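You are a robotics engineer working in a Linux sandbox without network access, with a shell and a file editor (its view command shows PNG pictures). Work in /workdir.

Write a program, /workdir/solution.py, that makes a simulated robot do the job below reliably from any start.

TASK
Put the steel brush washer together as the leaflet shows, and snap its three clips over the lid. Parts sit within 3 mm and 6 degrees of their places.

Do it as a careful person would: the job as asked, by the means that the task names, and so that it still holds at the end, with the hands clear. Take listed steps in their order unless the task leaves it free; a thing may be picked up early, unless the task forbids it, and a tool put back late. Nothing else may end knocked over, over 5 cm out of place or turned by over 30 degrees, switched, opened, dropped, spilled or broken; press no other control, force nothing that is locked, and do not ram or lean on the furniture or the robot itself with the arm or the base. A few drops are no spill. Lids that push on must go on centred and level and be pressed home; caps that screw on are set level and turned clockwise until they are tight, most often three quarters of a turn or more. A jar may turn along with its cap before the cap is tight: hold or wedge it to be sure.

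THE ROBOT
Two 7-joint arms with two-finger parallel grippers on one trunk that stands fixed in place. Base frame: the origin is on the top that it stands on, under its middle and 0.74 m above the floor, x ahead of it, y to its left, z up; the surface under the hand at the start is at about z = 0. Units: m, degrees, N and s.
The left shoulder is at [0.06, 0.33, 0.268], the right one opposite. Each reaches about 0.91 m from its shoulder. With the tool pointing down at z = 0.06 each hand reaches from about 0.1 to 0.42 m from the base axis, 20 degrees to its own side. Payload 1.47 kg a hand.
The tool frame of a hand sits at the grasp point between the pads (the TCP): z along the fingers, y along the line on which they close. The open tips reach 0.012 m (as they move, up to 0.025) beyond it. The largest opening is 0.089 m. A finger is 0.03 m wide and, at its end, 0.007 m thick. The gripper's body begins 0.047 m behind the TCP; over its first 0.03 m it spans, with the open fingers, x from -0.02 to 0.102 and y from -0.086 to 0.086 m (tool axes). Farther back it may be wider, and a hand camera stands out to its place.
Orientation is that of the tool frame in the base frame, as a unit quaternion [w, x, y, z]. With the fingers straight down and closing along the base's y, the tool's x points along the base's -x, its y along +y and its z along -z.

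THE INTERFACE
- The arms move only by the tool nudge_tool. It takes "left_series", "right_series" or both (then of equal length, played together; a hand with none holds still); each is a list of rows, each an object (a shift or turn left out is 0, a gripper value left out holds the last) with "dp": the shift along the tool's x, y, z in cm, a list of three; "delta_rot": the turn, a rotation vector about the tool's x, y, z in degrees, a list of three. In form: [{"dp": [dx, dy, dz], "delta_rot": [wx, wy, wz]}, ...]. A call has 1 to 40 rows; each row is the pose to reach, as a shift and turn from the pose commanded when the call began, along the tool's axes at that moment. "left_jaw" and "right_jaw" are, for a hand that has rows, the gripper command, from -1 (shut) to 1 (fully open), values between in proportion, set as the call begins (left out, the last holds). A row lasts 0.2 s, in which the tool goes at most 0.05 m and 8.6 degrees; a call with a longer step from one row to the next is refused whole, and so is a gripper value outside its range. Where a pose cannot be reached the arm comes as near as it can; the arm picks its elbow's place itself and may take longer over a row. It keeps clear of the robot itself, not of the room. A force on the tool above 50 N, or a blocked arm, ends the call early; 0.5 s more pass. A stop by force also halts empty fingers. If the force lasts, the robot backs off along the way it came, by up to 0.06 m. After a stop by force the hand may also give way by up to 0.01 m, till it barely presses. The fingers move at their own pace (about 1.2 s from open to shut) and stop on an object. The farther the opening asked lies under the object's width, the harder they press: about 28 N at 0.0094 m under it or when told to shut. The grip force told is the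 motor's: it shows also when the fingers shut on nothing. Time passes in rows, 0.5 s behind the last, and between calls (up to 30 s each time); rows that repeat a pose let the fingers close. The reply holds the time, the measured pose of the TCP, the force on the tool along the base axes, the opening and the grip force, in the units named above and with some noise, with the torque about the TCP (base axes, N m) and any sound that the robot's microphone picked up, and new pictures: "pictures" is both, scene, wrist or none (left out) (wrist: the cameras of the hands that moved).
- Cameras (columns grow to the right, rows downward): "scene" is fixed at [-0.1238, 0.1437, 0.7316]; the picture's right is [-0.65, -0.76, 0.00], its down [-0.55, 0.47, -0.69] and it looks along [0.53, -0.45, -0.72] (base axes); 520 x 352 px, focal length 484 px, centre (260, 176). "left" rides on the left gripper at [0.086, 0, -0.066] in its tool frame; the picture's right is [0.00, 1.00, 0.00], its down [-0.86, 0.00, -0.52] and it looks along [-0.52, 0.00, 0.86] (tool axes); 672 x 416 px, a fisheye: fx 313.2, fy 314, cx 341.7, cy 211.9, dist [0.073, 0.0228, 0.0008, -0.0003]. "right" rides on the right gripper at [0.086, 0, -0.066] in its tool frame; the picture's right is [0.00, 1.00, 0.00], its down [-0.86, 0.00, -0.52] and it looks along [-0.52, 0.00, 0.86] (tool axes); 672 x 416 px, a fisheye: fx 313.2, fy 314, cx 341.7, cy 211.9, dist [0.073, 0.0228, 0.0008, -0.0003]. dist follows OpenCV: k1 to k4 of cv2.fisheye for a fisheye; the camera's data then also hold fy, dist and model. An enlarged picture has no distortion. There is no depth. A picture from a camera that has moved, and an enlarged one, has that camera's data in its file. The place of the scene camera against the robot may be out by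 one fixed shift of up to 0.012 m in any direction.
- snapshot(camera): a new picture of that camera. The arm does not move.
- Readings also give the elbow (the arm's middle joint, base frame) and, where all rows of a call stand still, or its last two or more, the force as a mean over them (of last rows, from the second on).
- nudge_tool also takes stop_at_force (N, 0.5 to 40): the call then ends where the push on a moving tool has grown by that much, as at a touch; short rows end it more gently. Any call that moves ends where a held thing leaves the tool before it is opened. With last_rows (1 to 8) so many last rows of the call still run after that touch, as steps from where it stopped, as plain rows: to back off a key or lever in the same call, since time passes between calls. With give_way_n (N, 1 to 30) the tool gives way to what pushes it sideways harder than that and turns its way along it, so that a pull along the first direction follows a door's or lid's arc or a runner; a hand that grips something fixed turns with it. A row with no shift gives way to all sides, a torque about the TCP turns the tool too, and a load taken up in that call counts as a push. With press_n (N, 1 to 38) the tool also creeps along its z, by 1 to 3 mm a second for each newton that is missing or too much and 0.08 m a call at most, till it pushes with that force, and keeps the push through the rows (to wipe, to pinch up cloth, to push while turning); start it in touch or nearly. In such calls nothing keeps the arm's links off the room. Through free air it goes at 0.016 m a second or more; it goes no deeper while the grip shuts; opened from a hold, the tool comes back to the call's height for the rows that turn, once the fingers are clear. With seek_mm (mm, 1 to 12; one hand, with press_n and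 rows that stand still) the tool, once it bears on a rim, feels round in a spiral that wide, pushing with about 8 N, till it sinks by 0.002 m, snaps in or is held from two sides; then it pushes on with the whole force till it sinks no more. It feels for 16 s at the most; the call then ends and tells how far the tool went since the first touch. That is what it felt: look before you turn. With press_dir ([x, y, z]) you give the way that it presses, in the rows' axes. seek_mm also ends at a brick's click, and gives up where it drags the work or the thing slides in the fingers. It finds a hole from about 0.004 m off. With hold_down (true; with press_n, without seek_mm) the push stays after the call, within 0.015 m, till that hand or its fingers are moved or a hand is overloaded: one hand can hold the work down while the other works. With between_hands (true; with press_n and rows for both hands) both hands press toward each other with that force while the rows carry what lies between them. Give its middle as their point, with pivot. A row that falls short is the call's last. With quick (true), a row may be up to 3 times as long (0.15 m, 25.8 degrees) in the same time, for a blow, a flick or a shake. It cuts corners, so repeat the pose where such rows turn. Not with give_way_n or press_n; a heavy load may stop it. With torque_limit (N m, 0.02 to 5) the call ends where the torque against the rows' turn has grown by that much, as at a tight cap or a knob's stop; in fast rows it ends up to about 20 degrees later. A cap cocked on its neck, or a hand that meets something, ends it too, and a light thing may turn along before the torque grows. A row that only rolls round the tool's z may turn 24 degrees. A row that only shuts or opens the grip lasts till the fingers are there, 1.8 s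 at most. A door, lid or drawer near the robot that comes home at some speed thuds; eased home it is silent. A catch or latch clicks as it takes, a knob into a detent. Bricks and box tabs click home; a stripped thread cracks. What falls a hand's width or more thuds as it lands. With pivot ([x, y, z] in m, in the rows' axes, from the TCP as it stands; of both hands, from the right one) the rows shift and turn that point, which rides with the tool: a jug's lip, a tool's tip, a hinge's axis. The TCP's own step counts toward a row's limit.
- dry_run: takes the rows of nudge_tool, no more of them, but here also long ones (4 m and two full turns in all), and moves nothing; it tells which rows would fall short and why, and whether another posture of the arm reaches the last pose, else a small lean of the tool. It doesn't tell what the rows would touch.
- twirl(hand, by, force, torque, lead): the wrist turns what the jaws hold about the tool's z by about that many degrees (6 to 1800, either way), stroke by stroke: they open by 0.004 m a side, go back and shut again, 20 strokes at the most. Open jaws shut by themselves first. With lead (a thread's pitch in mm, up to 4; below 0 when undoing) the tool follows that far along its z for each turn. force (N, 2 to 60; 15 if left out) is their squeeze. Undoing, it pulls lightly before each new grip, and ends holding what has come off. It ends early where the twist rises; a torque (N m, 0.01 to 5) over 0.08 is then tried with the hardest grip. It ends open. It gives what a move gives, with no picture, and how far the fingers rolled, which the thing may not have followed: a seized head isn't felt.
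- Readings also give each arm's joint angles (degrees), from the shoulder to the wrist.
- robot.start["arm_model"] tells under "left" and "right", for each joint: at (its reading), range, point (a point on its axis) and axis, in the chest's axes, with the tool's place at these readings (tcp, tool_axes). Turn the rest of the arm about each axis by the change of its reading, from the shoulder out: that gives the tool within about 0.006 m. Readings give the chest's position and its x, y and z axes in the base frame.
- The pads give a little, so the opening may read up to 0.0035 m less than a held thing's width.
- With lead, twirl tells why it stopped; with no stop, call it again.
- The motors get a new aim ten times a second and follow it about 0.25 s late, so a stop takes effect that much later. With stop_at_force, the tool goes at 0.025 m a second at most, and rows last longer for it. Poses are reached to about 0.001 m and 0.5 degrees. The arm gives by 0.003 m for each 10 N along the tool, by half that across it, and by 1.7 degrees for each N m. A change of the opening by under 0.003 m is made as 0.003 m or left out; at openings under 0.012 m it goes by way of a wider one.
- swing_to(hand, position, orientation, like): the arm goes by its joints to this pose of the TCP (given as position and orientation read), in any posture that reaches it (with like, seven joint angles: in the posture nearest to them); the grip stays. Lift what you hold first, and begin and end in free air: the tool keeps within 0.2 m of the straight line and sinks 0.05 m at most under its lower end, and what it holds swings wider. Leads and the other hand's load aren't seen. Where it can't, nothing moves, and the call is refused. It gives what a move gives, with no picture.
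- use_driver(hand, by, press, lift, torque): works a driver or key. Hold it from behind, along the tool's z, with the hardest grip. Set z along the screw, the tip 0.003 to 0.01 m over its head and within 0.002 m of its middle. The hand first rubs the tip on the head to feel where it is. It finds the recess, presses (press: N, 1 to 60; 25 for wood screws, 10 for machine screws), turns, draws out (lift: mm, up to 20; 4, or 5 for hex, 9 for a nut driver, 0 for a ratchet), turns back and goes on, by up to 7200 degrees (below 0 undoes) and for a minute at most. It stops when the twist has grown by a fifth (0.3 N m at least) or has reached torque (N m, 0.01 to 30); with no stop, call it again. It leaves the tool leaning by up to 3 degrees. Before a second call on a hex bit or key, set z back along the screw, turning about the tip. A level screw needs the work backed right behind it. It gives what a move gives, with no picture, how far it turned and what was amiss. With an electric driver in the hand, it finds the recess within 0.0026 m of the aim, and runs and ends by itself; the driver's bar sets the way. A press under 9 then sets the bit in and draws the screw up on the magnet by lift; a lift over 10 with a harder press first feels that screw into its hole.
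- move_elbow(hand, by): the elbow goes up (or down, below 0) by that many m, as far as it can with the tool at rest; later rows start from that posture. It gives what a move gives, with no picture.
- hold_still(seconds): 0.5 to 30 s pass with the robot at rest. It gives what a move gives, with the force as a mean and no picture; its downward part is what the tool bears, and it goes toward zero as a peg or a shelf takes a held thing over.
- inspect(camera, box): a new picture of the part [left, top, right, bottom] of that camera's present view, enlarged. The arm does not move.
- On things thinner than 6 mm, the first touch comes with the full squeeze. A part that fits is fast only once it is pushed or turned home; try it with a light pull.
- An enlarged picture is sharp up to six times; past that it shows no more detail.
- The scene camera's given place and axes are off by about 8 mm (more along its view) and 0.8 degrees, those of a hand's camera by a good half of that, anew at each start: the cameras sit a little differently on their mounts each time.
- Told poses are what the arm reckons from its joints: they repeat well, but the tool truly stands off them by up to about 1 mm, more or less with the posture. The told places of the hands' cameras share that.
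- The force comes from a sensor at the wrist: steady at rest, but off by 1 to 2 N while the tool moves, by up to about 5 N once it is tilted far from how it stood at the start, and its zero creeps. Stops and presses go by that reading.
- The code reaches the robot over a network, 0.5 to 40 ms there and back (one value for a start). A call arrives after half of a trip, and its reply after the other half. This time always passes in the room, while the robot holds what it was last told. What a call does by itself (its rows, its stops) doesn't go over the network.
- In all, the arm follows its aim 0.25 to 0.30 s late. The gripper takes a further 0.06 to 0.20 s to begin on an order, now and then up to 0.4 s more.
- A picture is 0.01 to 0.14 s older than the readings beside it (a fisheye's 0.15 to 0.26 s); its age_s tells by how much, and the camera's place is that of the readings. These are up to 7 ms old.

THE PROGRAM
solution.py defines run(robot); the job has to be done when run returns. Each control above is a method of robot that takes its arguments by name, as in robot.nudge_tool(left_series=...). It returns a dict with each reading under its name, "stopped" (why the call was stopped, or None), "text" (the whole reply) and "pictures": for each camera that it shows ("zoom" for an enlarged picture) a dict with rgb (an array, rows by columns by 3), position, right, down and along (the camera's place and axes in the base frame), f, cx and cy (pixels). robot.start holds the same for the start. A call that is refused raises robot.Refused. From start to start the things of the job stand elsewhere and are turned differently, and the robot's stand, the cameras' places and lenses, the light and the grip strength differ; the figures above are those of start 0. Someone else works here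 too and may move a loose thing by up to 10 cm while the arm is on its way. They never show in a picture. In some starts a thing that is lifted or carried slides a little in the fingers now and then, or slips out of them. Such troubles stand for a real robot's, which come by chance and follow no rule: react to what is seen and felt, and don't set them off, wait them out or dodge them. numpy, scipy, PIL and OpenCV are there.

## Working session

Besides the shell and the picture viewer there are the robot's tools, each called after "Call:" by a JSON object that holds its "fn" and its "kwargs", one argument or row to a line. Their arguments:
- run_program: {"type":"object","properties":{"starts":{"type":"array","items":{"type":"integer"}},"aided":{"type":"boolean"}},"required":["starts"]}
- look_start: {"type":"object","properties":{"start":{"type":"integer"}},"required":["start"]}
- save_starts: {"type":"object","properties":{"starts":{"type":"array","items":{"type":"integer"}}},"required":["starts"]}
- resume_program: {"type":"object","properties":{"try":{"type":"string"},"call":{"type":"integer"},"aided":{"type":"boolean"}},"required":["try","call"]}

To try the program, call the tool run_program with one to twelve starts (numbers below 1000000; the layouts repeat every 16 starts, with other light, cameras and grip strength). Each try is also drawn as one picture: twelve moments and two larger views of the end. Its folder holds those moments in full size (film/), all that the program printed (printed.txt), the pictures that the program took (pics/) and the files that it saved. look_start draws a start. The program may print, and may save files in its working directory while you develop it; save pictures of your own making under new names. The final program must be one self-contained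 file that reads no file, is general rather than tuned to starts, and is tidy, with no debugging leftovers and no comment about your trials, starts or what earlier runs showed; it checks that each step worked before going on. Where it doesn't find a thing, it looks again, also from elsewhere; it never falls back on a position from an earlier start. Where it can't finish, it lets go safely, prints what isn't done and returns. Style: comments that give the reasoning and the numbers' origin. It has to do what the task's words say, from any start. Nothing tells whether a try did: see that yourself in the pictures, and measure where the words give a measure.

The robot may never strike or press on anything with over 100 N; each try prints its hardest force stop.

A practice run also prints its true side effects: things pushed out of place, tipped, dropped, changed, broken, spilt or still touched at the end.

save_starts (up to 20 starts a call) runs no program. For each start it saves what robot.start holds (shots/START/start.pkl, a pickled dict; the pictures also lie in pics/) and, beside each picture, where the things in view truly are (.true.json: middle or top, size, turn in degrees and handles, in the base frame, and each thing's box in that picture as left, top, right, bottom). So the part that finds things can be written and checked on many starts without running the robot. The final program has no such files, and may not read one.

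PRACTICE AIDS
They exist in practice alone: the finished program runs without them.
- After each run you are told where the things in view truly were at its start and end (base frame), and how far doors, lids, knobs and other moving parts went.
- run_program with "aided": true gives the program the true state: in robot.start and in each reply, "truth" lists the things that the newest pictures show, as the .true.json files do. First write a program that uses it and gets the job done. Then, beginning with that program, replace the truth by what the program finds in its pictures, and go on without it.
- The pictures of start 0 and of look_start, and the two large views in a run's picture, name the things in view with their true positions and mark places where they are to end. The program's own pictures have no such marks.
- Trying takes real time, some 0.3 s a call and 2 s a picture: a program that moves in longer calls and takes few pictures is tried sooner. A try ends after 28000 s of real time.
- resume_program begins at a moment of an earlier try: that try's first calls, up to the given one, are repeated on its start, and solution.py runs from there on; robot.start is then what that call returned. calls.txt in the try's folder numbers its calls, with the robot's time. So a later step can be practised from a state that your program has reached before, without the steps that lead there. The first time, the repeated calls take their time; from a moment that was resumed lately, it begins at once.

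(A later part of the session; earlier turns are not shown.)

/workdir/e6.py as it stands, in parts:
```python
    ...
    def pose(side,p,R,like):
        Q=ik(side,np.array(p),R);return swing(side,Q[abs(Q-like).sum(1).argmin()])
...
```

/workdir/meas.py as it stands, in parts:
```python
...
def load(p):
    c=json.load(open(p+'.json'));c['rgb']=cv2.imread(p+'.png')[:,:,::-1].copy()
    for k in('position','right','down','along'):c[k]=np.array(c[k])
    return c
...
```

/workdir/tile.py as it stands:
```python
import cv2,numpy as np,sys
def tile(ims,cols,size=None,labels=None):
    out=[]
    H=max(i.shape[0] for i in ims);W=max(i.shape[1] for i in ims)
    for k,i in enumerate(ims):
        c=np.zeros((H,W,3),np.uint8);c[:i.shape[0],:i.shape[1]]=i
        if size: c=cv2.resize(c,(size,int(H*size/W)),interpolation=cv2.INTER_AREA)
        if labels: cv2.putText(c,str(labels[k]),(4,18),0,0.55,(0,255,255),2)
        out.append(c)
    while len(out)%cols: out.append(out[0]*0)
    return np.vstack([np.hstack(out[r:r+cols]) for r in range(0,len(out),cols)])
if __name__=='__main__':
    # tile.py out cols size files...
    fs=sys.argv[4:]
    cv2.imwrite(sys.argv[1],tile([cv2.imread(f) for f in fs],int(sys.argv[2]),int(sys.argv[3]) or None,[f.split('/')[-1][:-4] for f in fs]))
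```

```bash
cd /workdir && mkdir -p src && cat > layouts.py <<'EOF'
import pickle,json,glob,numpy as np
def layout(s):
    d=pickle.load(open(f'/workdir/shots/{s}/start.pkl','rb'))
    T={}
    for f in glob.glob(f'/workdir/shots/{s}/pics/*.true.json'):
        t=json.load(open(f));t=t['things'] if isinstance(t,dict) else t
        for x in t:T[x['name']]=x
    return d,T
NAMES={'pot':'steel brush washer','basket':'sieve basket','scrubber':'blue scrubber','ring':'orange sealing ring','lid':'brush washer lid'}
def pot_axis(T):
    t=T['steel brush washer'];a=np.radians(t['yaw']-90)
    return np.array(t['centre'][:2])-.0043*np.array([np.cos(a),np.sin(a)]),t['yaw']-90
if __name__=='__main__':
  for s in range(16):
    d,T=layout(s)
    g=lambda n:[round(a,3) for a in T[n]['centre'][:2]] if n in T else None
    P=[T[k]['pivot'][:2] for k in T if 'clip' in k]
    print(s,*[(k[0],g(n)) for k,n in NAMES.items()],'leaf',g('brush washer leaflet'),T.get('brush washer leaflet',{}).get('yaw'),'pan',g('large pan tray'),(np.mean(P,0)-pot_axis(T)[0]).round(4) if len(P)==3 else '')
  print(d.keys()); print(d['pictures']['left'].keys())
EOF
python3 layouts.py; cat meas.py | head -30; cat shots/0/pics/*right*.json | head -c 900
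```

```text
0 ('p', [0.353, -0.122]) ('b', [0.366, -0.306]) ('s', [0.228, -0.121]) ('r', [0.208, -0.263]) ('l', [0.175, -0.454]) leaf [0.553, -0.275] -85.0 pan [0.265, 0.147] [0.001  0.0006]
1 ('p', [0.302, -0.245]) ('b', [0.426, -0.188]) ('s', [0.465, -0.494]) ('r', [0.291, -0.353]) ('l', [0.311, -0.509]) leaf [0.614, -0.365] -90.0 pan [0.315, 0.097] 
2 ('p', [0.295, -0.057]) ('b', [0.409, -0.327]) ('s', [0.301, -0.386]) ('r', [0.182, -0.202]) ('l', [0.395, -0.183]) leaf [0.626, -0.266] -89.0 pan [0.315, 0.197] [0.0004 0.0013]
3 ('p', [0.256, -0.275]) ('b', [0.373, -0.156]) ('s', [0.191, -0.185]) ('r', [0.262, -0.45]) ('l', [0.165, -0.574]) leaf [0.564, -0.353] -90.0 pan [0.265, 0.047] [-0.0013 -0.    ]
4 ('p', [0.283, -0.121]) ('b', [0.155, -0.173]) ('s', [0.441, -0.158]) ('r', [0.295, -0.255]) ('l', [0.419, -0.436]) leaf [0.602, -0.265] -91.0 pan [0.315, 0.197] [-0.0016  0.0007]
5 ('p', [0.321, -0.06]) ('b', [0.18, -0.215]) ('s', [0.419, -0.062]) ('r', [0.295, -0.255]) ('l', [0.383, -0.434]) leaf [0.606, -0.236] -84.0 pan [0.315, 0.197] [-0.0002  0.0013]
6 ('p', [0.287, -0.014]) ('b', [0.373, -0.371]) ('s', [0.394, -0.276]) ('r', [0.206, -0.151]) ('l', [0.214, -0.406]) leaf [0.614, -0.201] -86.0 pan [0.315, 0.197] [-0.0005  0.0002]
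7 ('p', [0.315, -0.171]) ('b', [0.445, -0.363]) ('s', [0.139, -0.512]) ('r', [0.319, -0.47]) ('l', [0.278, -0.311]) leaf None None pan [0.315, -0.003] [-0.0005 -0.0006]
8 ('p', [0.206, -0.102]) ('b', [0.417, -0.076]) ('s', [0.474, -0.327]) ('r', [0.295, -0.255]) ('l', [0.181, -0.253]) leaf [0.623, -0.232] -92.0 pan [0.315, 0.197] [0.0008 0.0011]
9 ('p', [0.345, -0.106]) ('b', [0.221, -0.051]) ('s', [0.251, -0.25]) ('r', [0.179, -0.26]) ('l', [0.418, -0.308]) leaf [0.59, -0.185] -94.0 pan [0.315, 0.197] [-0.0005 -0.0014]
10 ('p', [0.284, -0.08]) ('b', [0.328, -0.173]) ('s', [0.211, -0.259]) ('r', [0.311, -0.333]) ('l', [0.147, -0.489]) leaf [0.585, -0.248] -95.0 pan [0.315, 0.097] [-0.0015  0.0008]
11 ('p', [0.26, -0.083]) ('b', [0.412, -0.382]) ('s', [0.127, -0.493]) ('r', [0.245, -0.355]) ('l', [0.309, -0.215]) leaf [0.564, -0.365] -90.0 pan [0.265, 0.097] [0.0007 0.0016]
12 ('p', [0.258, -0.183]) ('b', [0.451, -0.179]) ('s', [0.365, -0.2]) ('r', [0.343, -0.364]) ('l', [0.178, -0.432]) leaf None None pan [0.315, 0.097] [0.0014 0.0009]
13 ('p', [0.399, -0.127]) ('b', [0.277, -0.031]) ('s', [0.446, -0.282]) ('r', [0.295, -0.255]) ('l', [0.151, -0.24]) leaf [0.595, -0.239] -86.0 pan [0.315, 0.197] [-0.0009 -0.0015]
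14 ('p', [0.411, -0.089]) ('b', [0.29, -0.122]) ('s', [0.466, -0.31]) ('r', [0.295, -0.255]) ('l', [0.187, -0.238]) leaf [0.622, -0.252] -87.0 pan [0.315, 0.197] [ 0.0006 -0.0009]
15 ('p', [0.399, -0.098]) ('b', [0.181, -0.193]) ('s', [0.266, -0.085]) ('r', [0.361, -0.291]) ('l', [0.167, -0.297]) leaf [0.625, -0.302] -89.0 pan [0.315, 0.147] [-0.0007  0.0009]
dict_keys(['stopped', 'text', 'clock', 'left_position', 'left_orientation', 'left_contact_force', 'left_moment', 'left_grip_width', 'left_gripper_force', 'left_joint angles', 'left_elbow', 'right_position', 'right_orientation', 'right_contact_force', 'right_moment', 'right_grip_width', 'right_gripper_force', 'right_joint angles', 'right_elbow', 'chest position', 'chest axes', 'pictures', 'arm_model'])
dict_keys(['position', 'right', 'down', 'along', 'f', 'cx', 'cy', 'fy', 'dist', 'model', 'age_s', 'rgb'])
import numpy as np,cv2,json
from lib0 import *
from scipy.optimize import least_squares
from scipy.ndimage import map_coordinates
def load(p):
    c=json.load(open(p+'.json'));c['rgb']=cv2.imread(p+'.png')[:,:,::-1].copy()
    for k in('position','right','down','along'):c[k]=np.array(c[k])
    return c
def corr(c,m):
    c=dict(c);R=np.stack([c['right'],c['down'],c['along']],1)
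    c['position']=c['position']+R@m[:3];R=R@Rot.from_rotvec(m[3:]).as_matrix()
    c['right'],c['down'],c['along']=R.T;return c
def rect(c,O,U,V,half,res):
    g=np.arange(-half,half,res);X,Y=np.meshgrid(g,g)
    P=np.array(O)+X[...,None]*np.array(U)+Y[...,None]*np.array(V)
    uv=(project(c,P.reshape(-1,3))-.5).reshape(*X.shape,2).astype(np.float32)
    return cv2.remap(c['rgb'],uv[...,0],uv[...,1],cv2.INTER_LINEAR)
def grid(im,half,res,step=0.005):
    im=im.copy();o=im.copy()
    for v in np.arange(-round(half/step),round(half/step)+1):
        p=int(round((v*step+half)/res));col=(255,255,0) if v%2==0 else (0,255,255)
        cv2.line(o,(p,0),(p,9999),col,1);cv2.line(o,(0,p),(9999,p),col,1)
    im=cv2.addWeighted(im,.75,o,.25,0)
    for v in np.arange(-round(half/step),round(half/step)+1):
        p=int(round((v*step+half)/res))
        if v%2==0:
            cv2.putText(im,str(int(v*step*1000)),(p+2,12),0,.4,(255,255,0));cv2.putText(im,str(int(v*step*1000)),(2,p-2),0,.4,(255,255,0))
    return im
def circ(C,r,a): return np.array(C)+r*np.stack([np.cos(a),np.sin(a),0*a],-1)
def edges(c,C,r,w,n=120):
{"position": [0.1817, -0.3777, 0.4067], "right": [0.0004, 1.0, 0.0015], "down": [0.8555, -0.0011, 0.5177], "along": [0.5177, 0.0011, -0.8555], "f": 313.2, "cx": 341.7, "cy": 211.9, "fy": 314.0, "dist": [0.073, 0.0228, 0.0008, -0.0003], "model": "fisheye", "age_s": 0.216}{"time_s": 0.0, "things": [{"name": "steel brush washer", "centre": [0.353, -0.122, 0.033], "size": [0.08, 0.074, 0.066], "yaw": 157.0, "tilt": 0, "foot_top_z": [0.0, 0.066], "box": [491, 144, 557, 208]}, {"name": "sieve basket", "centre": [0.366, -0.306, 0.025], "size": [0.052, 0.052, 0.05], "yaw": -175.0, "tilt": 0, "foot_top_z": [0.0, 0.05], "box": [378, 156, 421, 206]}, {"name": "blue scrubber", "centre":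 [0.228, -0.121, 0.023], "size": [0.045, 0.045, 0.045], "yaw": -69.0, "tilt": 0, "foot_top_z": [0.0, 0.045], "box": [516, 64, 557, 103]}, {"name": "orange sealing ring", "centre": [0.208, -0.263, 0.018], "size": [0.06
```

```bash
cd /workdir && python3 tile.py pics/a.png 4 480 $(for s in 0 1 3 4 7 8 9 10 11 12 13 14; do ls shots/$s/pics/*left*.png | head -1; done)
```

```text
(no output)
```

View /workdir/pics/a.png

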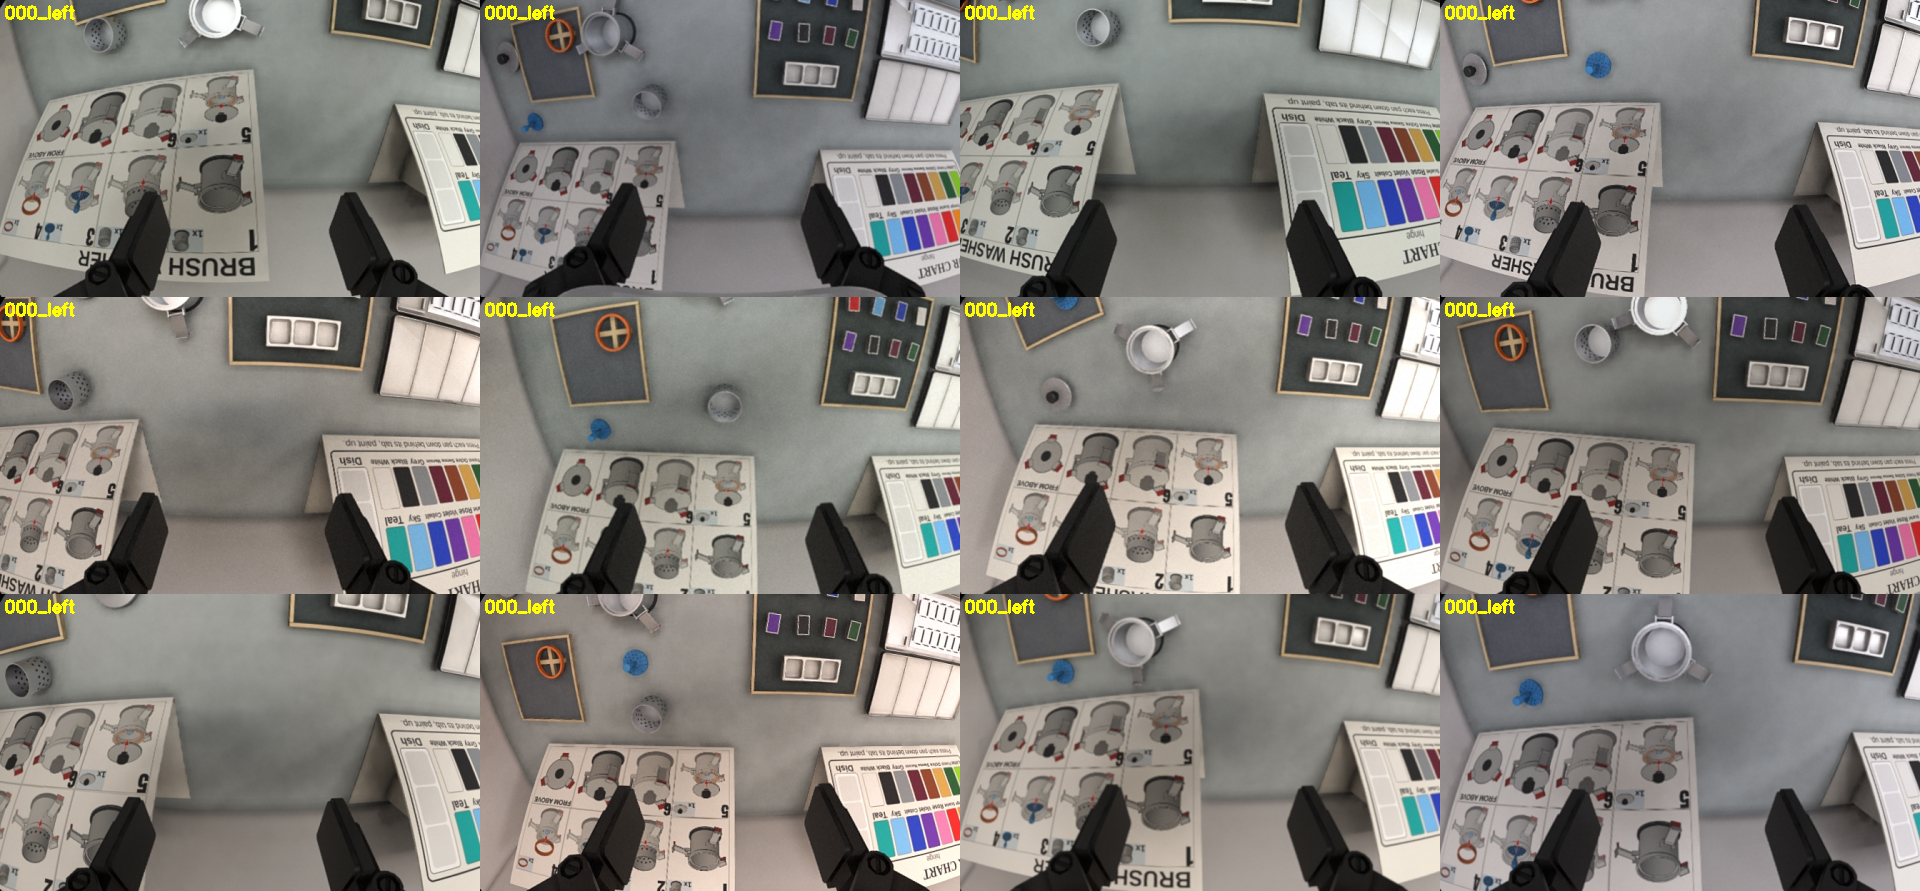

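```bash
cd /workdir && cat > src/a_geom.py <<'EOF'
"""Put the steel brush washer together and snap its three clips.

The leaflet's order is basket, scrubber, sealing ring, lid, clips. Every part is
round, so each is found by fitting its circles to the edges in the hand cameras'
pictures. A clip is taken by its sides and turned up about its hinge. Its catch
takes more force than the jaws give and the pot is light, so one hand pushes it
home while the other backs the pot.

Units: metres, degrees and newtons, in the base frame.
"""
import itertools
from dataclasses import dataclass, field

import cv2
import numpy as np
from scipy.optimize import least_squares
from scipy.spatial.distance import cdist
from scipy.spatial.transform import Rotation

MM = 0.001
UP = np.array([0.0, 0.0, 1.0])
SIDES = ('right', 'left')


class Stuck(Exception):
    """A step did not work; the text says why."""


# ------------------------------------------------------------------ geometry

def unit(v):
    return v / np.linalg.norm(v, axis=-1, keepdims=True)


def about(axis, angle):
    """Rotation matrices about the axis 'x', 'y' or 'z'; angle may be an array."""
    angle = np.radians(angle)
    k = 'xyz'.index(axis)
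    i, j = (k + 1) % 3, (k + 2) % 3
    R = np.zeros(np.shape(angle) + (3, 3))
    R[..., k, k] = 1
    R[..., i, i] = R[..., j, j] = np.cos(angle)
    R[..., j, i] = np.sin(angle)
    R[..., i, j] = -R[..., j, i]
    return R


def turned(rotvec):
    return Rotation.from_rotvec(rotvec).as_matrix()


def rotvec(R):
    return Rotation.from_matrix(R).as_rotvec()


def slant(heading, lean=90.0):
    """The unit vector that leans from straight up toward a heading."""
    return (about('z', heading) @ about('y', lean))[..., 2]


def attitude(heading, lean=0.0, spin=0.0, sideways=0.0):
    """A tool frame with the fingers down and the wrist leaning toward a heading.

    With no spin the camera is on the side of that heading and the jaws close across it.
    """
    return (about('z', heading) @ about('y', lean) @ about('x', sideways)
            @ about('z', spin) @ np.diag([1.0, -1.0, -1.0]))


def between(a, b, n):
    """n poses from after pose a up to pose b, evenly spaced; a pose is (point, frame)."""
    turn = rotvec(a[1].T @ b[1])
    return [(a[0] + (b[0] - a[0]) * s, a[1] @ turned(turn * s)) for s in np.arange(1, n + 1) / n]


def tip_reach(opening):
    """How far the fingertips stand beyond the TCP: they swing on 55 mm links, from 12 to 25 mm."""
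    return np.sqrt(0.055 ** 2 - (opening / 2 - 0.0089) ** 2) - 0.030
EOF
cat > src/b_kin.py <<'EOF'


# ------------------------------------------------------------------ the arms' build

# The arm of robot.start['arm_model'] with all joints at zero, from its shoulder. It then
# points straight up, and its joints turn about z and y by turns.
SHOULDER = {'left': np.array([0.06, 0.33, 0.268]), 'right': np.array([0.06, -0.33, 0.268])}
JOINT_SIGN = {'left': np.array([-1, 1, -1, 1, -1, 1, -1]), 'right': np.ones(7)}
JOINT_POINT = np.array([[0, 0, 0], [0, 0, 0], [0, 0, .293], [.0525, 0, .293],
                        [-.025, 0, .6355], [-.025, 0, .6355], [-.101, 0, .7325]])
JOINT_LOW = np.array([-175, -116, -175, -3, -175, -95, -175])
JOINT_HIGH = np.array([175, 118, 175, 181, 175, 178, 175])
TCP_POINT, TCP_FRAME = np.array([-.101, 0, .8823]), np.diag([-1.0, -1.0, 1.0])

# The robot's bulk as rods (link, end, end, radius), measured in the scene camera's pictures.
# Link 0 is the column under the shoulder; HAND and FINGERS are given in the tool frame.
HAND, FINGERS = 8, 9
RODS = [
    (0, (0, 0, -.25), (0, 0, 0), .056),
    (2, (0, .07, -.01), (0, .07, .10), .05), (2, (0, .03, .13), (0, 0, .21), .045),
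    (3, (0, 0, .25), (.0525, 0, .293), .05),
    (4, (.0525, -.06, .293), (-.025, -.055, .365), .048), (4, (-.025, 0, .39), (-.025, 0, .5), .043),
    (5, (-.025, -.02, .55), (-.025, -.04, .6355), .04),
    (6, (-.025, .01, .6355), (-.101, 0, .6355), .043), (6, (-.101, 0, .68), (-.101, 0, .73), .045),
    (HAND, (0, -.012, -.11), (0, .012, -.11), .04), (HAND, (0, -.03, -.066), (0, .03, -.066), .022),
    (HAND, (-.04, 0, -.088), (-.04, 0, -.112), .018),
    (HAND, (.05, 0, -.088), (.07, 0, -.085), .014), (HAND, (.092, 0, -.085), (.092, 0, -.075), .022),
    (FINGERS, (0, -.03, -.03), (0, .03, -.03), .018), (FINGERS, (0, -.008, .008), (0, .008, .008), .018),
]
# The scene camera's post and its foot stand between the arms, in the base frame.
POST = [(0, (-.01, 0, .1), (-.15, 0, .65), .03), (0, (-.1, 0, .06), (.02, 0, .06), .06)]


def rods_to_balls(rods):
    """Link, centre and radius of overlapping balls that fill the rods."""
    balls = []
    for link, a, b, radius in rods:
        count = int(np.linalg.norm(np.subtract(a, b)) / (1.2 * radius)) + 2
        for centre in np.linspace(a, b, count):
            balls.append((link, TCP_POINT + TCP_FRAME @ centre if link >= HAND else centre, radius))
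    return [np.array(column) for column in zip(*balls)]


BALL_LINK, BALL_CENTRE, BALL_RADIUS = rods_to_balls(RODS)
_, POST_CENTRE, POST_RADIUS = rods_to_balls(POST)
# Balls of one arm that can meet: the column or upper arm with what lies past the elbow,
# and the forearm with the hand.
_near, _far = BALL_LINK[:, None], BALL_LINK[None, :]
SELF_PAIRS = np.nonzero((_near == 0) & (_far >= 4) | (_near == 2) & (_far >= 5)
                        | np.isin(_near, (3, 4)) & (_far >= HAND))


def link_frames(side, q):
    """Rotation and shift of links 0 to 7 for each row of joint angles."""
    R, t = np.tile(np.eye(3), (len(q), 1, 1)), np.tile(SHOULDER[side], (len(q), 1))
    frames = [(R, t)]
    for axis, point, angle in zip('zyzyzyz', JOINT_POINT, (q * JOINT_SIGN[side]).T):
        turn = R @ about(axis, angle)
        R, t = turn, t + (R - turn) @ point
        frames.append((R, t))
    return frames


def tool_poses(frames):
    R, t = frames[-1]
    return t + R @ TCP_POINT, R @ TCP_FRAME


def ball_centres(side, q):
    frames = link_frames(side, q)
    return np.stack([frames[min(link, 7)][1] + frames[min(link, 7)][0] @ centre
                     for link, centre in zip(BALL_LINK, BALL_CENTRE)], 1)


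def postures(side, p, R):
    """Joint angles that put the tool at a pose, for joint 7 in steps of 6 degrees.

    Joint 7 fixes the wrist's centre, whose distance from the shoulder gives the elbow's
    angle. The forearm must lie square to joint 6, which leaves two places for the elbow.
    """
    def triad(a, b):
        a, normal = unit(a), unit(np.cross(a, b))
        return np.stack([a, normal, np.cross(a, normal)], -1)

    q7 = np.arange(-174.0, 180, 6)
    link6 = R @ TCP_FRAME @ about('z', -q7)
    wrist, axis6 = p - link6 @ (TCP_POINT - JOINT_POINT[5]) - SHOULDER[side], link6[..., 1]
    upper, fore = JOINT_POINT[3], JOINT_POINT[4] - JOINT_POINT[3]
    flat = wrist - axis6 * np.sum(wrist * axis6, 1, keepdims=True)
    found = []
    with np.errstate(invalid='ignore'):
        bend = np.arccos((np.sum(wrist ** 2, 1) - upper @ upper - fore @ fore)
                         / (2 * np.linalg.norm(upper) * np.linalg.norm(fore)))
        q4 = np.degrees(np.arctan2(upper[0], upper[2]) - np.arctan2(fore[0], fore[2]) + bend)
        elbow = about('y', q4)
        span, along = upper + elbow @ fore, elbow[..., 2]
        swivel = np.arccos(np.sum(span * along, 1) / np.linalg.norm(flat, axis=1))[:, None]
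        for way, s in itertools.product((1, -1), repeat=2):
            axis5 = np.cos(swivel) * unit(flat) + way * np.sin(swivel) * np.cross(axis6, unit(flat))
            A = triad(wrist, axis5) @ triad(span, along).swapaxes(1, 2)
            W = (A @ elbow).swapaxes(1, 2) @ link6
            q1, q2, q3, q5, q6 = np.degrees([
                np.arctan2(s * A[:, 1, 2], s * A[:, 0, 2]), s * np.arccos(A[:, 2, 2]),
                np.arctan2(s * A[:, 2, 1], -s * A[:, 2, 0]),
                np.arctan2(-W[:, 0, 1], W[:, 1, 1]), np.arctan2(-W[:, 2, 0], W[:, 2, 2])])
            found.append(np.stack([q1, q2, q3, q4, q5, q6, q7], 1) * JOINT_SIGN[side])
    q = np.concatenate(found)
    return q[joint_reserve(q) > 3]


def joint_reserve(q):
    return np.minimum(q - JOINT_LOW, JOINT_HIGH - q).min(-1)


def follow(side, q, p, R):
    """The postures that rows lead to from q, and how far they miss the nearby poses (p, R).

    The robot follows rows with the least joint motion, as the damped pseudo-inverse does.
    """
    for _ in range(3):
        frames = link_frames(side, q)
        now, frame = tool_poses(frames)
        columns = []
        for k, (turn, shift) in enumerate(frames[1:]):
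            axis = turn[..., 2 - k % 2] * JOINT_SIGN[side][k]
            columns.append(np.hstack([np.cross(axis, now - shift - turn @ JOINT_POINT[k]), axis]))
        J = np.stack(columns, -1)
        error = np.hstack([p - now, np.cross(frame, R, axis=-2).sum(-1) / 2])
        step = J.swapaxes(1, 2) @ np.linalg.solve(J @ J.swapaxes(1, 2) + 1e-4 * np.eye(6), error[..., None])
        q = q + np.degrees(step[..., 0])
    return q, np.linalg.norm(error, axis=1)
EOF
cat > src/c_plan.py <<'EOF'


# ------------------------------------------------------------------ planning

CARD_HEIGHT, CARD_LEAN = 0.27, np.radians(36)   # the leaflet is a tent card that leans away
TRAVEL_FLOOR = 0.1                              # over the finished washer, which is 0.09 high
AMPLE = 0.03                                    # a clearance that needs no bettering


@dataclass
class Room:
    """What the arms must keep off, besides the robot; the robot itself does not watch for it."""
    wall: float                                 # y of the wall on the right
    card: np.ndarray                            # the cards' foot line: x = card[0] + card[1] * y
    things: list = field(default_factory=list)  # upright cylinders (x, y, radius, height)

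    def clearance(self, side, q, other=None, floor=None):
        """For each posture, the least gap to the room, the robot and the other arm's balls.

        At work the fingers are among the things on purpose; a floor holds for them as well.
        """
        centres = ball_centres(side, q)
        a, b = SELF_PAIRS
        own = np.linalg.norm(centres[:, a] - centres[:, b], axis=-1) - BALL_RADIUS[a] - BALL_RADIUS[b]
        moving = BALL_LINK > 0
        centres, radius = centres[:, moving], BALL_RADIUS[moving]
        x, y, z = np.moveaxis(centres, -1, 0)
        to_card = (self.card[0] + self.card[1] * y - x) * np.cos(CARD_LEAN) + z * np.sin(CARD_LEAN)
        gap = np.minimum(y - self.wall, np.maximum(to_card, z - CARD_HEIGHT))
        fixed, size = POST_CENTRE, POST_RADIUS
        if other is not None:
            fixed, size = np.vstack([fixed, other]), np.r_[size, BALL_RADIUS]
        gap = np.minimum(gap, (cdist(centres.reshape(-1, 3), fixed) - size).min(1).reshape(gap.shape))
        if floor is not None:
            gap = np.minimum(gap, z - floor + AMPLE)
        below = z - 0.022                       # the trays and what lies in them
        for tx, ty, reach, height in self.things:
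            out, over = np.hypot(x - tx, y - ty) - reach, z - height
            below = np.minimum(below, np.hypot(np.maximum(out, 0), np.maximum(over, 0)))
        gap = np.where(BALL_LINK[moving] == FINGERS, gap, np.minimum(gap, below + 0.01))
        # The robot itself keeps its links a little apart, and falls short rather than close in.
        return np.minimum((gap - radius).min(1), own.min(1) - 0.01)


@dataclass
class Route:
    """One way to do a piece of work: the tool's poses in turn, and how much worse than ideal it is."""
    poses: list
    cost: float = 0.0
    choice: tuple = ()


@dataclass
class Plan:
    side: str
    route: Route
    joints: np.ndarray      # the posture at each pose of the route
    gap: float              # the least clearance on the way
    cost: float


def plans(room, side, routes, q_now, other=None, stay=False):
    """Plans for one arm, best first. The routes have equally many poses.

    With stay, the arm keeps its posture and each route begins at its present pose.
    """
    def worth(gap, reserve):
        # A clearance that falls from AMPLE to nothing costs 3, as does a joint near its limit.
        return 3 * (np.maximum(1 - gap / AMPLE, 0) ** 2 + np.maximum(1 - reserve / 15, 0) ** 2)

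    def cheapest(cost, most):
        # Only a few postures a route, so that the shortlist stays varied.
        order = np.argsort(cost)
        return np.concatenate([order[which[order] == k][:most] for k in np.unique(which)])

    entries = [q_now[None] if stay else postures(side, *route.poses[0]) for route in routes]
    q, which = np.concatenate(entries), np.repeat(np.arange(len(routes)), [len(e) for e in entries])
    if not len(q):
        return []
    # The other costs: swinging far, and an elbow that hangs low over the table.
    elbow = SHOULDER[side][2] + 0.3 * np.cos(np.radians(q[:, 1]))
    base = (np.array([route.cost for route in routes])[which]
            + np.abs(q - q_now).sum(1) / 1200 + 2 * np.maximum(0.45 - elbow, 0))
    gap, reserve = room.clearance(side, q, other), joint_reserve(q)
    if stay:
        gap, reserve = np.full_like(gap, AMPLE), np.full_like(gap, 15)
    keep = cheapest(base + worth(gap, reserve), max(8, 600 // len(routes)))
    q, which, base, gap, reserve = (v[keep] for v in (q, which, base, gap, reserve))
    joints = [q]
    for k in range(1, len(routes[0].poses)):
        legs = [(route.poses[k - 1], route.poses[k]) for route in routes]
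        count = 1 + int(max(np.linalg.norm(b[0] - a[0]) / 0.04 + np.linalg.norm(rotvec(a[1].T @ b[1])) / 0.25
                            for a, b in legs))
        for step in zip(*(between(a, b, count) for a, b in legs)):
            q, miss = follow(side, q, *(np.array(v)[which] for v in zip(*step)))
            gap = np.minimum(gap, room.clearance(side, q, other))
            reserve = np.where(miss > 0.003, -1, np.minimum(reserve, joint_reserve(q)))
        joints.append(q)
    joints, cost = np.stack(joints, 1), base + worth(gap, reserve)
    return [Plan(side, routes[which[i]], joints[i], gap[i], cost[i])
            for i in np.argsort(cost) if gap[i] > 0 and reserve[i] > 2]


def swing_path(room, side, start, goal, other, rng):
    """Postures to pass, the goal included, so that straight moves of the joints stay clear."""
    ends = room.clearance(side, np.array([start, goal]), other, TRAVEL_FLOOR)

    def gaps(a, b, count=16):
        q = a[:, None] + (b - a)[:, None] * np.linspace(0, 1, count)[:, None]
        return room.clearance(side, q.reshape(-1, 7), other, TRAVEL_FLOOR).reshape(len(q), -1).min(1)

    # The way need not be roomier than its ends.
    wanted = min(0.8 * AMPLE, ends.min() - 0.003)
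    if gaps(start[None], goal[None], 40)[0] > wanted:
        return [goal]
    best = (-np.inf, None)
    for spread in (15, 25, 40, 60):
        via = start + (goal - start) * rng.uniform(0, 1, (400, 1)) + rng.normal(0, spread, (400, 7))
        via = via[(joint_reserve(via) > 8) & (room.clearance(side, via, other, TRAVEL_FLOOR) > AMPLE)]
        if not len(via):
            continue
        via = via[np.argsort(np.linalg.norm(via - start, axis=1) + np.linalg.norm(via - goal, axis=1))][:120]
        out, back = gaps(start[None], via), gaps(via, goal[None])
        ways = [([v], min(a, b)) for v, a, b in zip(via, out, back)]
        for i, j in itertools.product(np.argsort(-np.minimum(out, wanted), kind='stable')[:8],
                                      np.argsort(-np.minimum(back, wanted), kind='stable')[:8]):
            ways.append(([via[i], via[j]], min(out[i], back[j], gaps(via[[i]], via[[j]])[0])))
        for way, gap in ways:
            if gap >= wanted:
                return way + [goal]
            best = max(best, (gap, way), key=lambda pair: pair[0])
    if best[0] > 0.003:
        return best[1] + [goal]
    raise Stuck(f'the {side} arm has no clear way')
EOF
cat > t_plan.py <<'EOF'
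import sys,time
exec(''.join(open(f'src/{n}.py').read() for n in ('a_geom','b_kin','c_plan')))
from layouts import *
def true_room(T):
    wall=T['large pan tray']['centre'][1]-.697
    L=T.get('brush washer leaflet')
    if L is None: return Room(wall,np.array([.50,0]))
    a=np.radians(L['yaw']+90);c=np.array(L['centre'][:2])-.0965*np.array([np.cos(a),np.sin(a)]);k=-np.tan(a)
    return Room(wall,np.array([c[0]-k*c[1],k]))
PARKP={'left':(np.array([.25,.38,.35]),attitude(180)),'right':(np.array([.33,-.37,.5]),attitude(180))}
def part_routes(c,gz,pot,pz,leans=(0,)):
    out=[]
    for side in SIDES:
      rs=[]
      sw=np.degrees(np.arctan2(*(pot-SHOULDER[side][:2])[::-1])-np.arctan2(*(c-SHOULDER[side][:2])[::-1]))
      for h in range(0,360,20):
       for lean in leans:
        for dh in (0,-50,50):
          R=attitude(h,lean);R2=attitude(h+sw+dh,lean)
          g=np.r_[c,gz];t=np.r_[pot,pz]
          rs.append(Route([(g+UP*.1-.03*slant(h),R),(g,R),(g+UP*.085,R),(np.r_[pot,gz+.085]-.045*slant(h+sw+dh),R2),(np.r_[pot,gz+.075],R2),(t,R2)],abs(lean)/20+abs(dh)/200,(h,lean,dh)))
      out.append(rs)
    return out
def clip_pose(pot,az,spin,th,lam):
    piv=np.r_[pot,.042]+.039*slant(az)
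    return piv+.0285*slant(az,th)+.006*slant(az,lam+90)+.018*slant(az,lam),attitude(az,lam,spin)
def clip_routes(pot,az):
    rs=[]
    for spin in (0,180):
        for mid in (0,-8,8,16):
            P=[]
            for th in (115,80,45):
                P+=[clip_pose(pot,az,spin,th-s,mid+18-s) for s in (0,18,36)]
            R=P[0][1]
            rs.append(Route([(P[0][0]+UP*.09,R)]+P+[(P[-1][0]+UP*.05,P[-1][1])],abs(mid)/20,(spin,mid)))
    return rs
def paddle_routes(pot,az,r,h):
    rs=[]
    for spin in (90,-90):
        for lean in (15,8,25):
            for sw in (0,-15,15):
                R=attitude(az,lean,spin,sw);p=np.r_[pot,h]+r*slant(az)+.007*slant(az,90+lean)-R[:,2]*.0243
                rs.append(Route([(p+.01*slant(az)+UP*.06,R),(p+.01*slant(az),R),(p-.02*slant(az),R)],abs(lean-15)/30+abs(sw)/30,(spin,lean,sw)))
    return rs
if __name__=='__main__':
  rng=np.random.default_rng(0)
  for s in map(int,sys.argv[1:]):
    t0=time.time();d,T=layout(s);room=true_room(T);pot,az0=pot_axis(T)
    q={k:np.array(d[k+'_joint angles']) for k in SIDES}
    park={k:plans(room,k,[Route([PARKP[k]])],q[k])[0].joints[0] for k in SIDES}
    oth={k:ball_centres(o,park[o][None])[0] for k,o in zip(SIDES,SIDES[::-1])}
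    print('==',s,'wall %.2f'%room.wall,room.card.round(2),park['right'].round())
    room.things=[(*pot,.036,.069)]
    for n,gz,pz in (('basket',.06,.065),('scrubber',.062,.073),('ring',.04,.086),('lid',.037,.097)):
        c=np.array(T[NAMES[n]]['centre'][:2]);o=[]
        for side,rs in zip(SIDES,part_routes(c,gz,pot,pz)):
            P=plans(room,side,rs,park[side],oth[side])
            o.append('%s %.2f gap %.0f %s %s'%(side[0],P[0].cost,P[0].gap*1e3,P[0].route.choice,P[0].joints[1].round().astype(int)) if P else side[0]+' none')
        print('  ',n,c,' | '.join(o))
    room.things+=[(*pot,.011,.09)]
    for k in range(3):
        az=az0+120*k;o=[]
        for side in SIDES:
            P=plans(room,side,clip_routes(pot,az),park[side],oth[side])
            o.append('%s %.2f gap %.0f %s'%(side[0],P[0].cost,P[0].gap*1e3,P[0].route.choice) if P else side[0]+' none')
        best=(9,None)
        for a,b in (SIDES,SIDES[::-1]):
            A=plans(room,a,paddle_routes(pot,az,.051,.0685),park[a])[:150];B=plans(room,b,paddle_routes(pot,az+180,.033,.0625),park[b])[:150]
            if not A or not B: continue
            for pa in A[:60]:
                ca=ball_centres(a,pa.joints[-1:])[0]
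                g=room.clearance(b,np.array([p.joints[-1] for p in B]),ca)
                c=pa.cost+np.array([p.cost for p in B])+3*np.maximum(1-g/AMPLE,0)**2;j=c.argmin()
                if c[j]<best[0]: best=(c[j],a,pa.route.choice,B[j].route.choice,'gaps %.0f %.0f %.0f'%(pa.gap*1e3,B[j].gap*1e3,g[j]*1e3))
        print('   clip %4.0f'%(az%360),' | '.join(o),' || %.2f'%best[0],*best[1:])
    print('   t %.0f'%(time.time()-t0),flush=True)
EOF
export OMP_NUM_THREADS=1 OPENBLAS_NUM_THREADS=1; (python3 t_plan.py 0 1 3 7 8 > /tmp/p1.txt 2>&1 &) ; python3 t_plan.py 10 11 12 13 14 > /tmp/p2.txt 2>&1; sleep 8; cat /tmp/p1.txt /tmp/p2.txt
```

```text
== 0 wall -0.55 [ 0.43 -0.09] [-69. -38.  29.  96.  20. 117. 144.]
   basket [ 0.366 -0.306] r 0.14 gap 50 (200, 0, 0) [-47 -19  57 160  29  34 144] | l 0.33 gap 50 (240, 0, 0) [ 67  62  -6  50   6  69 -58]
   scrubber [ 0.228 -0.121] r 0.20 gap 28 (240, 0, 0) [  3 -32  58 166  43  41 141] | l 0.19 gap 58 (140, 0, 0) [  58   17   12  126   -6   38 -146]
   ring [ 0.208 -0.263] r 0.78 gap 32 (80, 0, 0) [ 123   22 -116  165 -139  -32   69] | l none
   lid [ 0.175 -0.454] r none | l none
   clip   67 r 0.20 gap 26 (180, 0) | l 0.31 gap 26 (180, 0)  || 2.27 left (90, 25, 0) (90, 25, 0) gaps 67 55 13
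   clip  187 r 0.47 gap 30 (0, 0) | l 0.23 gap 40 (0, 0)  || 2.10 left (-90, 25, 0) (-90, 25, 0) gaps 67 32 13
   clip  307 r 0.37 gap 24 (0, 0) | l 0.47 gap 26 (180, 0)  || 2.09 right (-90, 25, 0) (90, 25, 0) gaps 66 55 13
   t 16
== 1 wall -0.60 [ 0.52 -0.  ] [-69. -38.  29.  96.  20. 117. 144.]
   basket [ 0.426 -0.188] r 0.33 gap 36 (240, 0, 0) [-28   5  49 145  -8  32 147] | l 0.23 gap 50 (140, 0, 0) [  35   46   27   83  -23   56 -152]
   scrubber [ 0.465 -0.494] r 0.32 gap 54 (180, 0, 0) [ 42  23 -64 134  33  40 134] | l none
   ring [ 0.291 -0.353] r 0.39 gap 31 (320, 0, 0) [-112  -36   88  154 -122  -44  147] | l none
   lid [ 0.311 -0.509] r 0.14 gap 29 (160, 0, 0) [-80  -8  48 162  15  25 154] | l none
   clip  288 r 0.50 gap 39 (0, 0) | l none  || 2.08 right (-90, 25, 0) (90, 25, 0) gaps 51 55 13
   clip   48 r 0.55 gap 29 (180, 8) | l 0.33 gap 26 (180, 0)  || 2.52 left (90, 25, 0) (-90, 25, 0) gaps 67 31 13
   clip  168 r 1.02 gap 30 (0, -8) | l none  || 2.25 left (90, 25, 0) (-90, 25, 0) gaps 52 55 13
   t 13
== 3 wall -0.65 [ 0.47 -0.  ] [-58. -35.  25.  97.  16. 115. 150.]
   basket [ 0.373 -0.156] r 0.41 gap 30 (120, 0, 0) [-19  37  65 123 135 -49 133] | l 0.21 gap 35 (140, 0, 0) [  39   34   20  101  -15   48 -153]
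   scrubber [ 0.191 -0.185] r 0.51 gap 52 (120, 0, 0) [126 -16 -67 156 153 -34 143] | l 0.38 gap 23 (140, 0, 0) [  51   27   26  113  -17   43 -133]
   ring [ 0.262 -0.45 ] r 0.46 gap 60 (40, 0, 0) [ 80 -21 -97 150 140 -34 157] | l none
   lid [ 0.165 -0.574] r 2.05 gap 24 (0, 0, 50) [-89 -15  27 170  17  25 -78] | l none
   clip  185 r none | l none  || 2.21 left (-90, 25, 0) (-90, 25, 0) gaps 67 55 13
   clip  305 r 0.64 gap 26 (180, 0) | l none  || 2.11 right (-90, 25, 0) (90, 25, 0) gaps 67 55 13
   clip   65 r 0.47 gap 30 (0, 0) | l 0.44 gap 26 (180, 0)  || 2.32 left (90, 25, 0) (90, 25, 0) gaps 67 37 13
   t 16
== 7 wall -0.70 [0.5 0. ] [-58. -35.  25.  97.  16. 115. 150.]
   basket [ 0.445 -0.363] r 0.14 gap 49 (200, 0, 0) [-58   4  52 146  -6  32 160] | l none
   scrubber [ 0.139 -0.512] r 0.48 gap 50 (40, 0, 0) [ 29 -43 -74 161 122 -51 145] | l none
   ring [ 0.319 -0.47 ] r 0.13 gap 67 (180, 0, 0) [-53 -10  27 164  11  25 144] | l none
   lid [ 0.278 -0.311] r 0.45 gap 33 (80, 0, 0) [-101  -20   93  153 -140  -32   57] | l 0.32 gap 34 (220, 0, 0) [ 55  58  28  66 -27  62 -56]
   clip  245 r 0.65 gap 22 (180, 0) | l 0.41 gap 27 (0, 0)  || 2.18 left (-90, 25, 0) (-90, 25, 0) gaps 67 55 13
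   clip    5 r 0.30 gap 27 (0, 0) | l 0.30 gap 26 (180, 0)  || 2.51 left (-90, 25, 0) (90, 25, 0) gaps 67 45 13
   clip  125 r 0.28 gap 26 (180, 0) | l 0.35 gap 40 (0, 0)  || 2.09 left (90, 25, 0) (-90, 25, 0) gaps 67 55 13
   t 17
== 8 wall -0.50 [0.53 0.03] [-58. -35.  25.  97.  16. 115. 150.]
   basket [ 0.417 -0.076] r 0.24 gap 42 (280, 0, 0) [ -1  13  36 135 -13  35 125] | l 0.19 gap 50 (160, 0, 0) [  58   27  -10  111    6   43 -156]
   scrubber [ 0.474 -0.327] r 0.20 gap 38 (260, 0, 0) [-27   7  27 140  -6  33 105] | l none
   ring [ 0.295 -0.255] r 0.35 gap 33 (0, 0, 0) [ -95  -25   99  149 -135  -36  146] | l 0.24 gap 59 (140, 0, 0) [  62   44    8   86   -7   51 -148]
   lid [ 0.181 -0.253] r 0.88 gap 26 (140, 0, 0) [ 146   18 -128  167 -148  -28   28] | l none
   clip   29 r 0.60 gap 26 (180, 0) | l 0.29 gap 26 (180, 0)  || 2.06 right (-90, 25, 0) (-90, 25, 0) gaps 67 37 13
   clip  149 r 1.27 gap 17 (180, -8) | l 1.36 gap 17 (180, -8)  || 2.41 right (-90, 25, 0) (-90, 25, 0) gaps 24 55 13
   clip  269 r 1.50 gap 22 (0, -8) | l 1.69 gap 13 (0, -8)  || 2.41 right (90, 25, 0) (90, 25, 0) gaps 31 47 13
   t 23
== 10 wall -0.60 [0.51 0.09] [-69. -38.  29.  96.  20. 117. 144.]
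   basket [ 0.328 -0.173] r 0.16 gap 49 (220, 0, 0) [-32 -24  69 159  39  37 142] | l 0.21 gap 50 (140, 0, 0) [  54   31    9  104   -6   46 -154]
   scrubber [ 0.211 -0.259] r 0.78 gap 30 (60, 0, 0) [ 129   27 -121  163 -141  -38   93] | l none
   ring [ 0.311 -0.333] r 0.37 gap 39 (340, 0, 0) [-113  -27   98  148 -132  -38  144] | l 0.34 gap 35 (240, 0, 0) [ 71  64  -4  48   3  67 -52]
   lid [ 0.147 -0.489] r 3.36 gap 10 (20, 0, 50) [ 34 -34 -76 165 123 -40 170] | l none
   clip  165 r 0.33 gap 26 (180, 0) | l 0.48 gap 26 (180, 0)  || 2.14 left (90, 25, 0) (-90, 25, 0) gaps 67 55 13
   clip  285 r 0.25 gap 40 (0, 0) | l 0.33 gap 40 (0, 0)  || 2.08 right (-90, 25, 0) (90, 25, 0) gaps 46 55 13
   clip   45 r 0.21 gap 26 (180, 0) | l 0.28 gap 26 (180, 0)  || 2.34 left (90, 25, 0) (-90, 25, 0) gaps 67 55 13
   t 17
== 11 wall -0.60 [ 0.47 -0.  ] [-69. -38.  29.  96.  20. 117. 144.]
   basket [ 0.412 -0.382] r 0.14 gap 48 (200, 0, 0) [-71  -5  64 152   9  31 145] | l none
   scrubber [ 0.127 -0.493] r none | l none
   ring [ 0.245 -0.355] r 0.69 gap 36 (340, 0, 0) [  84   17 -104  159 -146  -30  148] | l 2.90 gap 4 (240, 0, 0) [ 51  88  90  43 -89  91 -25]
   lid [ 0.309 -0.215] r 0.18 gap 35 (220, 0, 0) [-19 -18  52 167  31  28 143] | l 0.22 gap 44 (140, 0, 0) [  66   38    0   96    0   46 -155]
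   clip   67 r 0.22 gap 26 (180, 0) | l 0.50 gap 26 (180, 0)  || 3.36 right (-90, 15, 0) (-90, 25, 0) gaps 63 55 2
   clip  187 r 0.47 gap 34 (0, 0) | l 0.26 gap 40 (0, 0)  || 2.02 left (-90, 25, 0) (-90, 25, 0) gaps 67 55 13
   clip  307 r 0.25 gap 40 (0, 0) | l 0.34 gap 40 (0, 0)  || 2.12 right (-90, 25, 0) (90, 25, 0) gaps 58 55 13
   t 15
== 12 wall -0.60 [0.5 0. ] [-58. -35.  25.  97.  16. 115. 150.]
   basket [ 0.451 -0.179] r 0.40 gap 46 (100, 0, 0) [-23  51  66 109 125 -60 147] | l 0.23 gap 50 (160, 0, 0) [  55   44   -3   81    2   55 -149]
   scrubber [ 0.365 -0.2  ] r 0.40 gap 55 (100, 0, 0) [-29  32  67 129 137 -46 147] | l 0.22 gap 58 (140, 0, 0) [  50   39   13   91  -10   51 -154]
   ring [ 0.343 -0.364] r 0.41 gap 27 (220, 0, 0) [-42 -14  41 166  20  26 119] | l none
   lid [ 0.178 -0.432] r 0.72 gap 32 (60, 0, 50) [ 39 -22 -63 167 139 -31 135] | l none
   clip   31 r 0.95 gap 37 (180, 16) | l 0.31 gap 26 (180, 0)  || 3.32 right (-90, 15, 0) (-90, 25, 0) gaps 63 33 2
   clip  151 r 0.66 gap 26 (180, 0) | l 0.27 gap 39 (0, 0)  || 2.17 left (90, 25, 0) (-90, 25, 0) gaps 67 55 13
   clip  271 r 0.89 gap 19 (180, 0) | l 0.74 gap 22 (0, 0)  || 2.30 right (90, 25, 0) (90, 25, 0) gaps 29 55 13
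   t 16
== 13 wall -0.50 [ 0.48 -0.07] [-69. -38.  29.  96.  20. 117. 144.]
   basket [ 0.277 -0.031] r 0.17 gap 50 (240, 0, 0) [-35 -31  92 146  48  44 139] | l 0.21 gap 50 (220, 0, 0) [ 70   8 -11 139   3  33 -83]
   scrubber [ 0.446 -0.282] r 0.14 gap 57 (200, 0, 0) [-89 -22  99 143  37  39 140] | l none
   ring [ 0.295 -0.255] r 0.36 gap 34 (0, 0, 0) [ -93  -31   94  150 -128  -40  138] | l 0.24 gap 50 (140, 0, 0) [  62   44    8   86   -7   51 -148]
   lid [ 0.151 -0.24 ] r 2.45 gap 12 (280, 0, 0) [ 155   25 -130  172 -141  -31 -113] | l none
   clip  234 r 0.60 gap 26 (180, 0) | l 0.29 gap 40 (0, 0)  || 2.13 left (-90, 25, 0) (-90, 25, 0) gaps 67 33 13
   clip  354 r 1.57 gap 17 (180, -8) | l 1.22 gap 17 (180, -8)  || 3.38 right (-90, 15, 0) (90, 25, 0) gaps 31 55 2
   clip  114 r 0.26 gap 26 (180, 0) | l 0.37 gap 26 (180, 0)  || 3.27 left (90, 15, 0) (-90, 25, 0) gaps 63 30 2
   t 21
== 14 wall -0.50 [ 0.51 -0.05] [-69. -38.  29.  96.  20. 117. 144.]
   basket [ 0.29  -0.122] r 0.17 gap 46 (220, 0, 0) [-31 -44  80 156  60  53 139] | l 0.19 gap 50 (140, 0, 0) [  54   21    9  120   -5   39 -153]
   scrubber [ 0.466 -0.31 ] r 0.16 gap 58 (200, 0, 0) [-102  -21  107  140   34   39  138] | l none
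   ring [ 0.295 -0.255] r 0.36 gap 34 (0, 0, 0) [ -93  -31   94  150 -128  -40  138] | l 0.24 gap 50 (140, 0, 0) [  62   44    8   86   -7   51 -148]
   lid [ 0.187 -0.238] r 0.80 gap 30 (100, 0, 0) [ 138   20 -118  166 -142  -29   65] | l none
   clip  296 r 0.24 gap 39 (0, 0) | l 0.36 gap 40 (0, 0)  || 2.11 right (-90, 25, 0) (90, 25, 0) gaps 67 55 13
   clip   56 r 0.25 gap 26 (180, 0) | l 0.29 gap 26 (180, 0)  || 2.13 right (-90, 25, 0) (-90, 25, 0) gaps 44 55 13
   clip  176 r 0.43 gap 40 (0, 0) | l 0.28 gap 40 (0, 0)  || 2.18 left (90, 25, 0) (-90, 25, 0) gaps 67 45 13
   t 16
```

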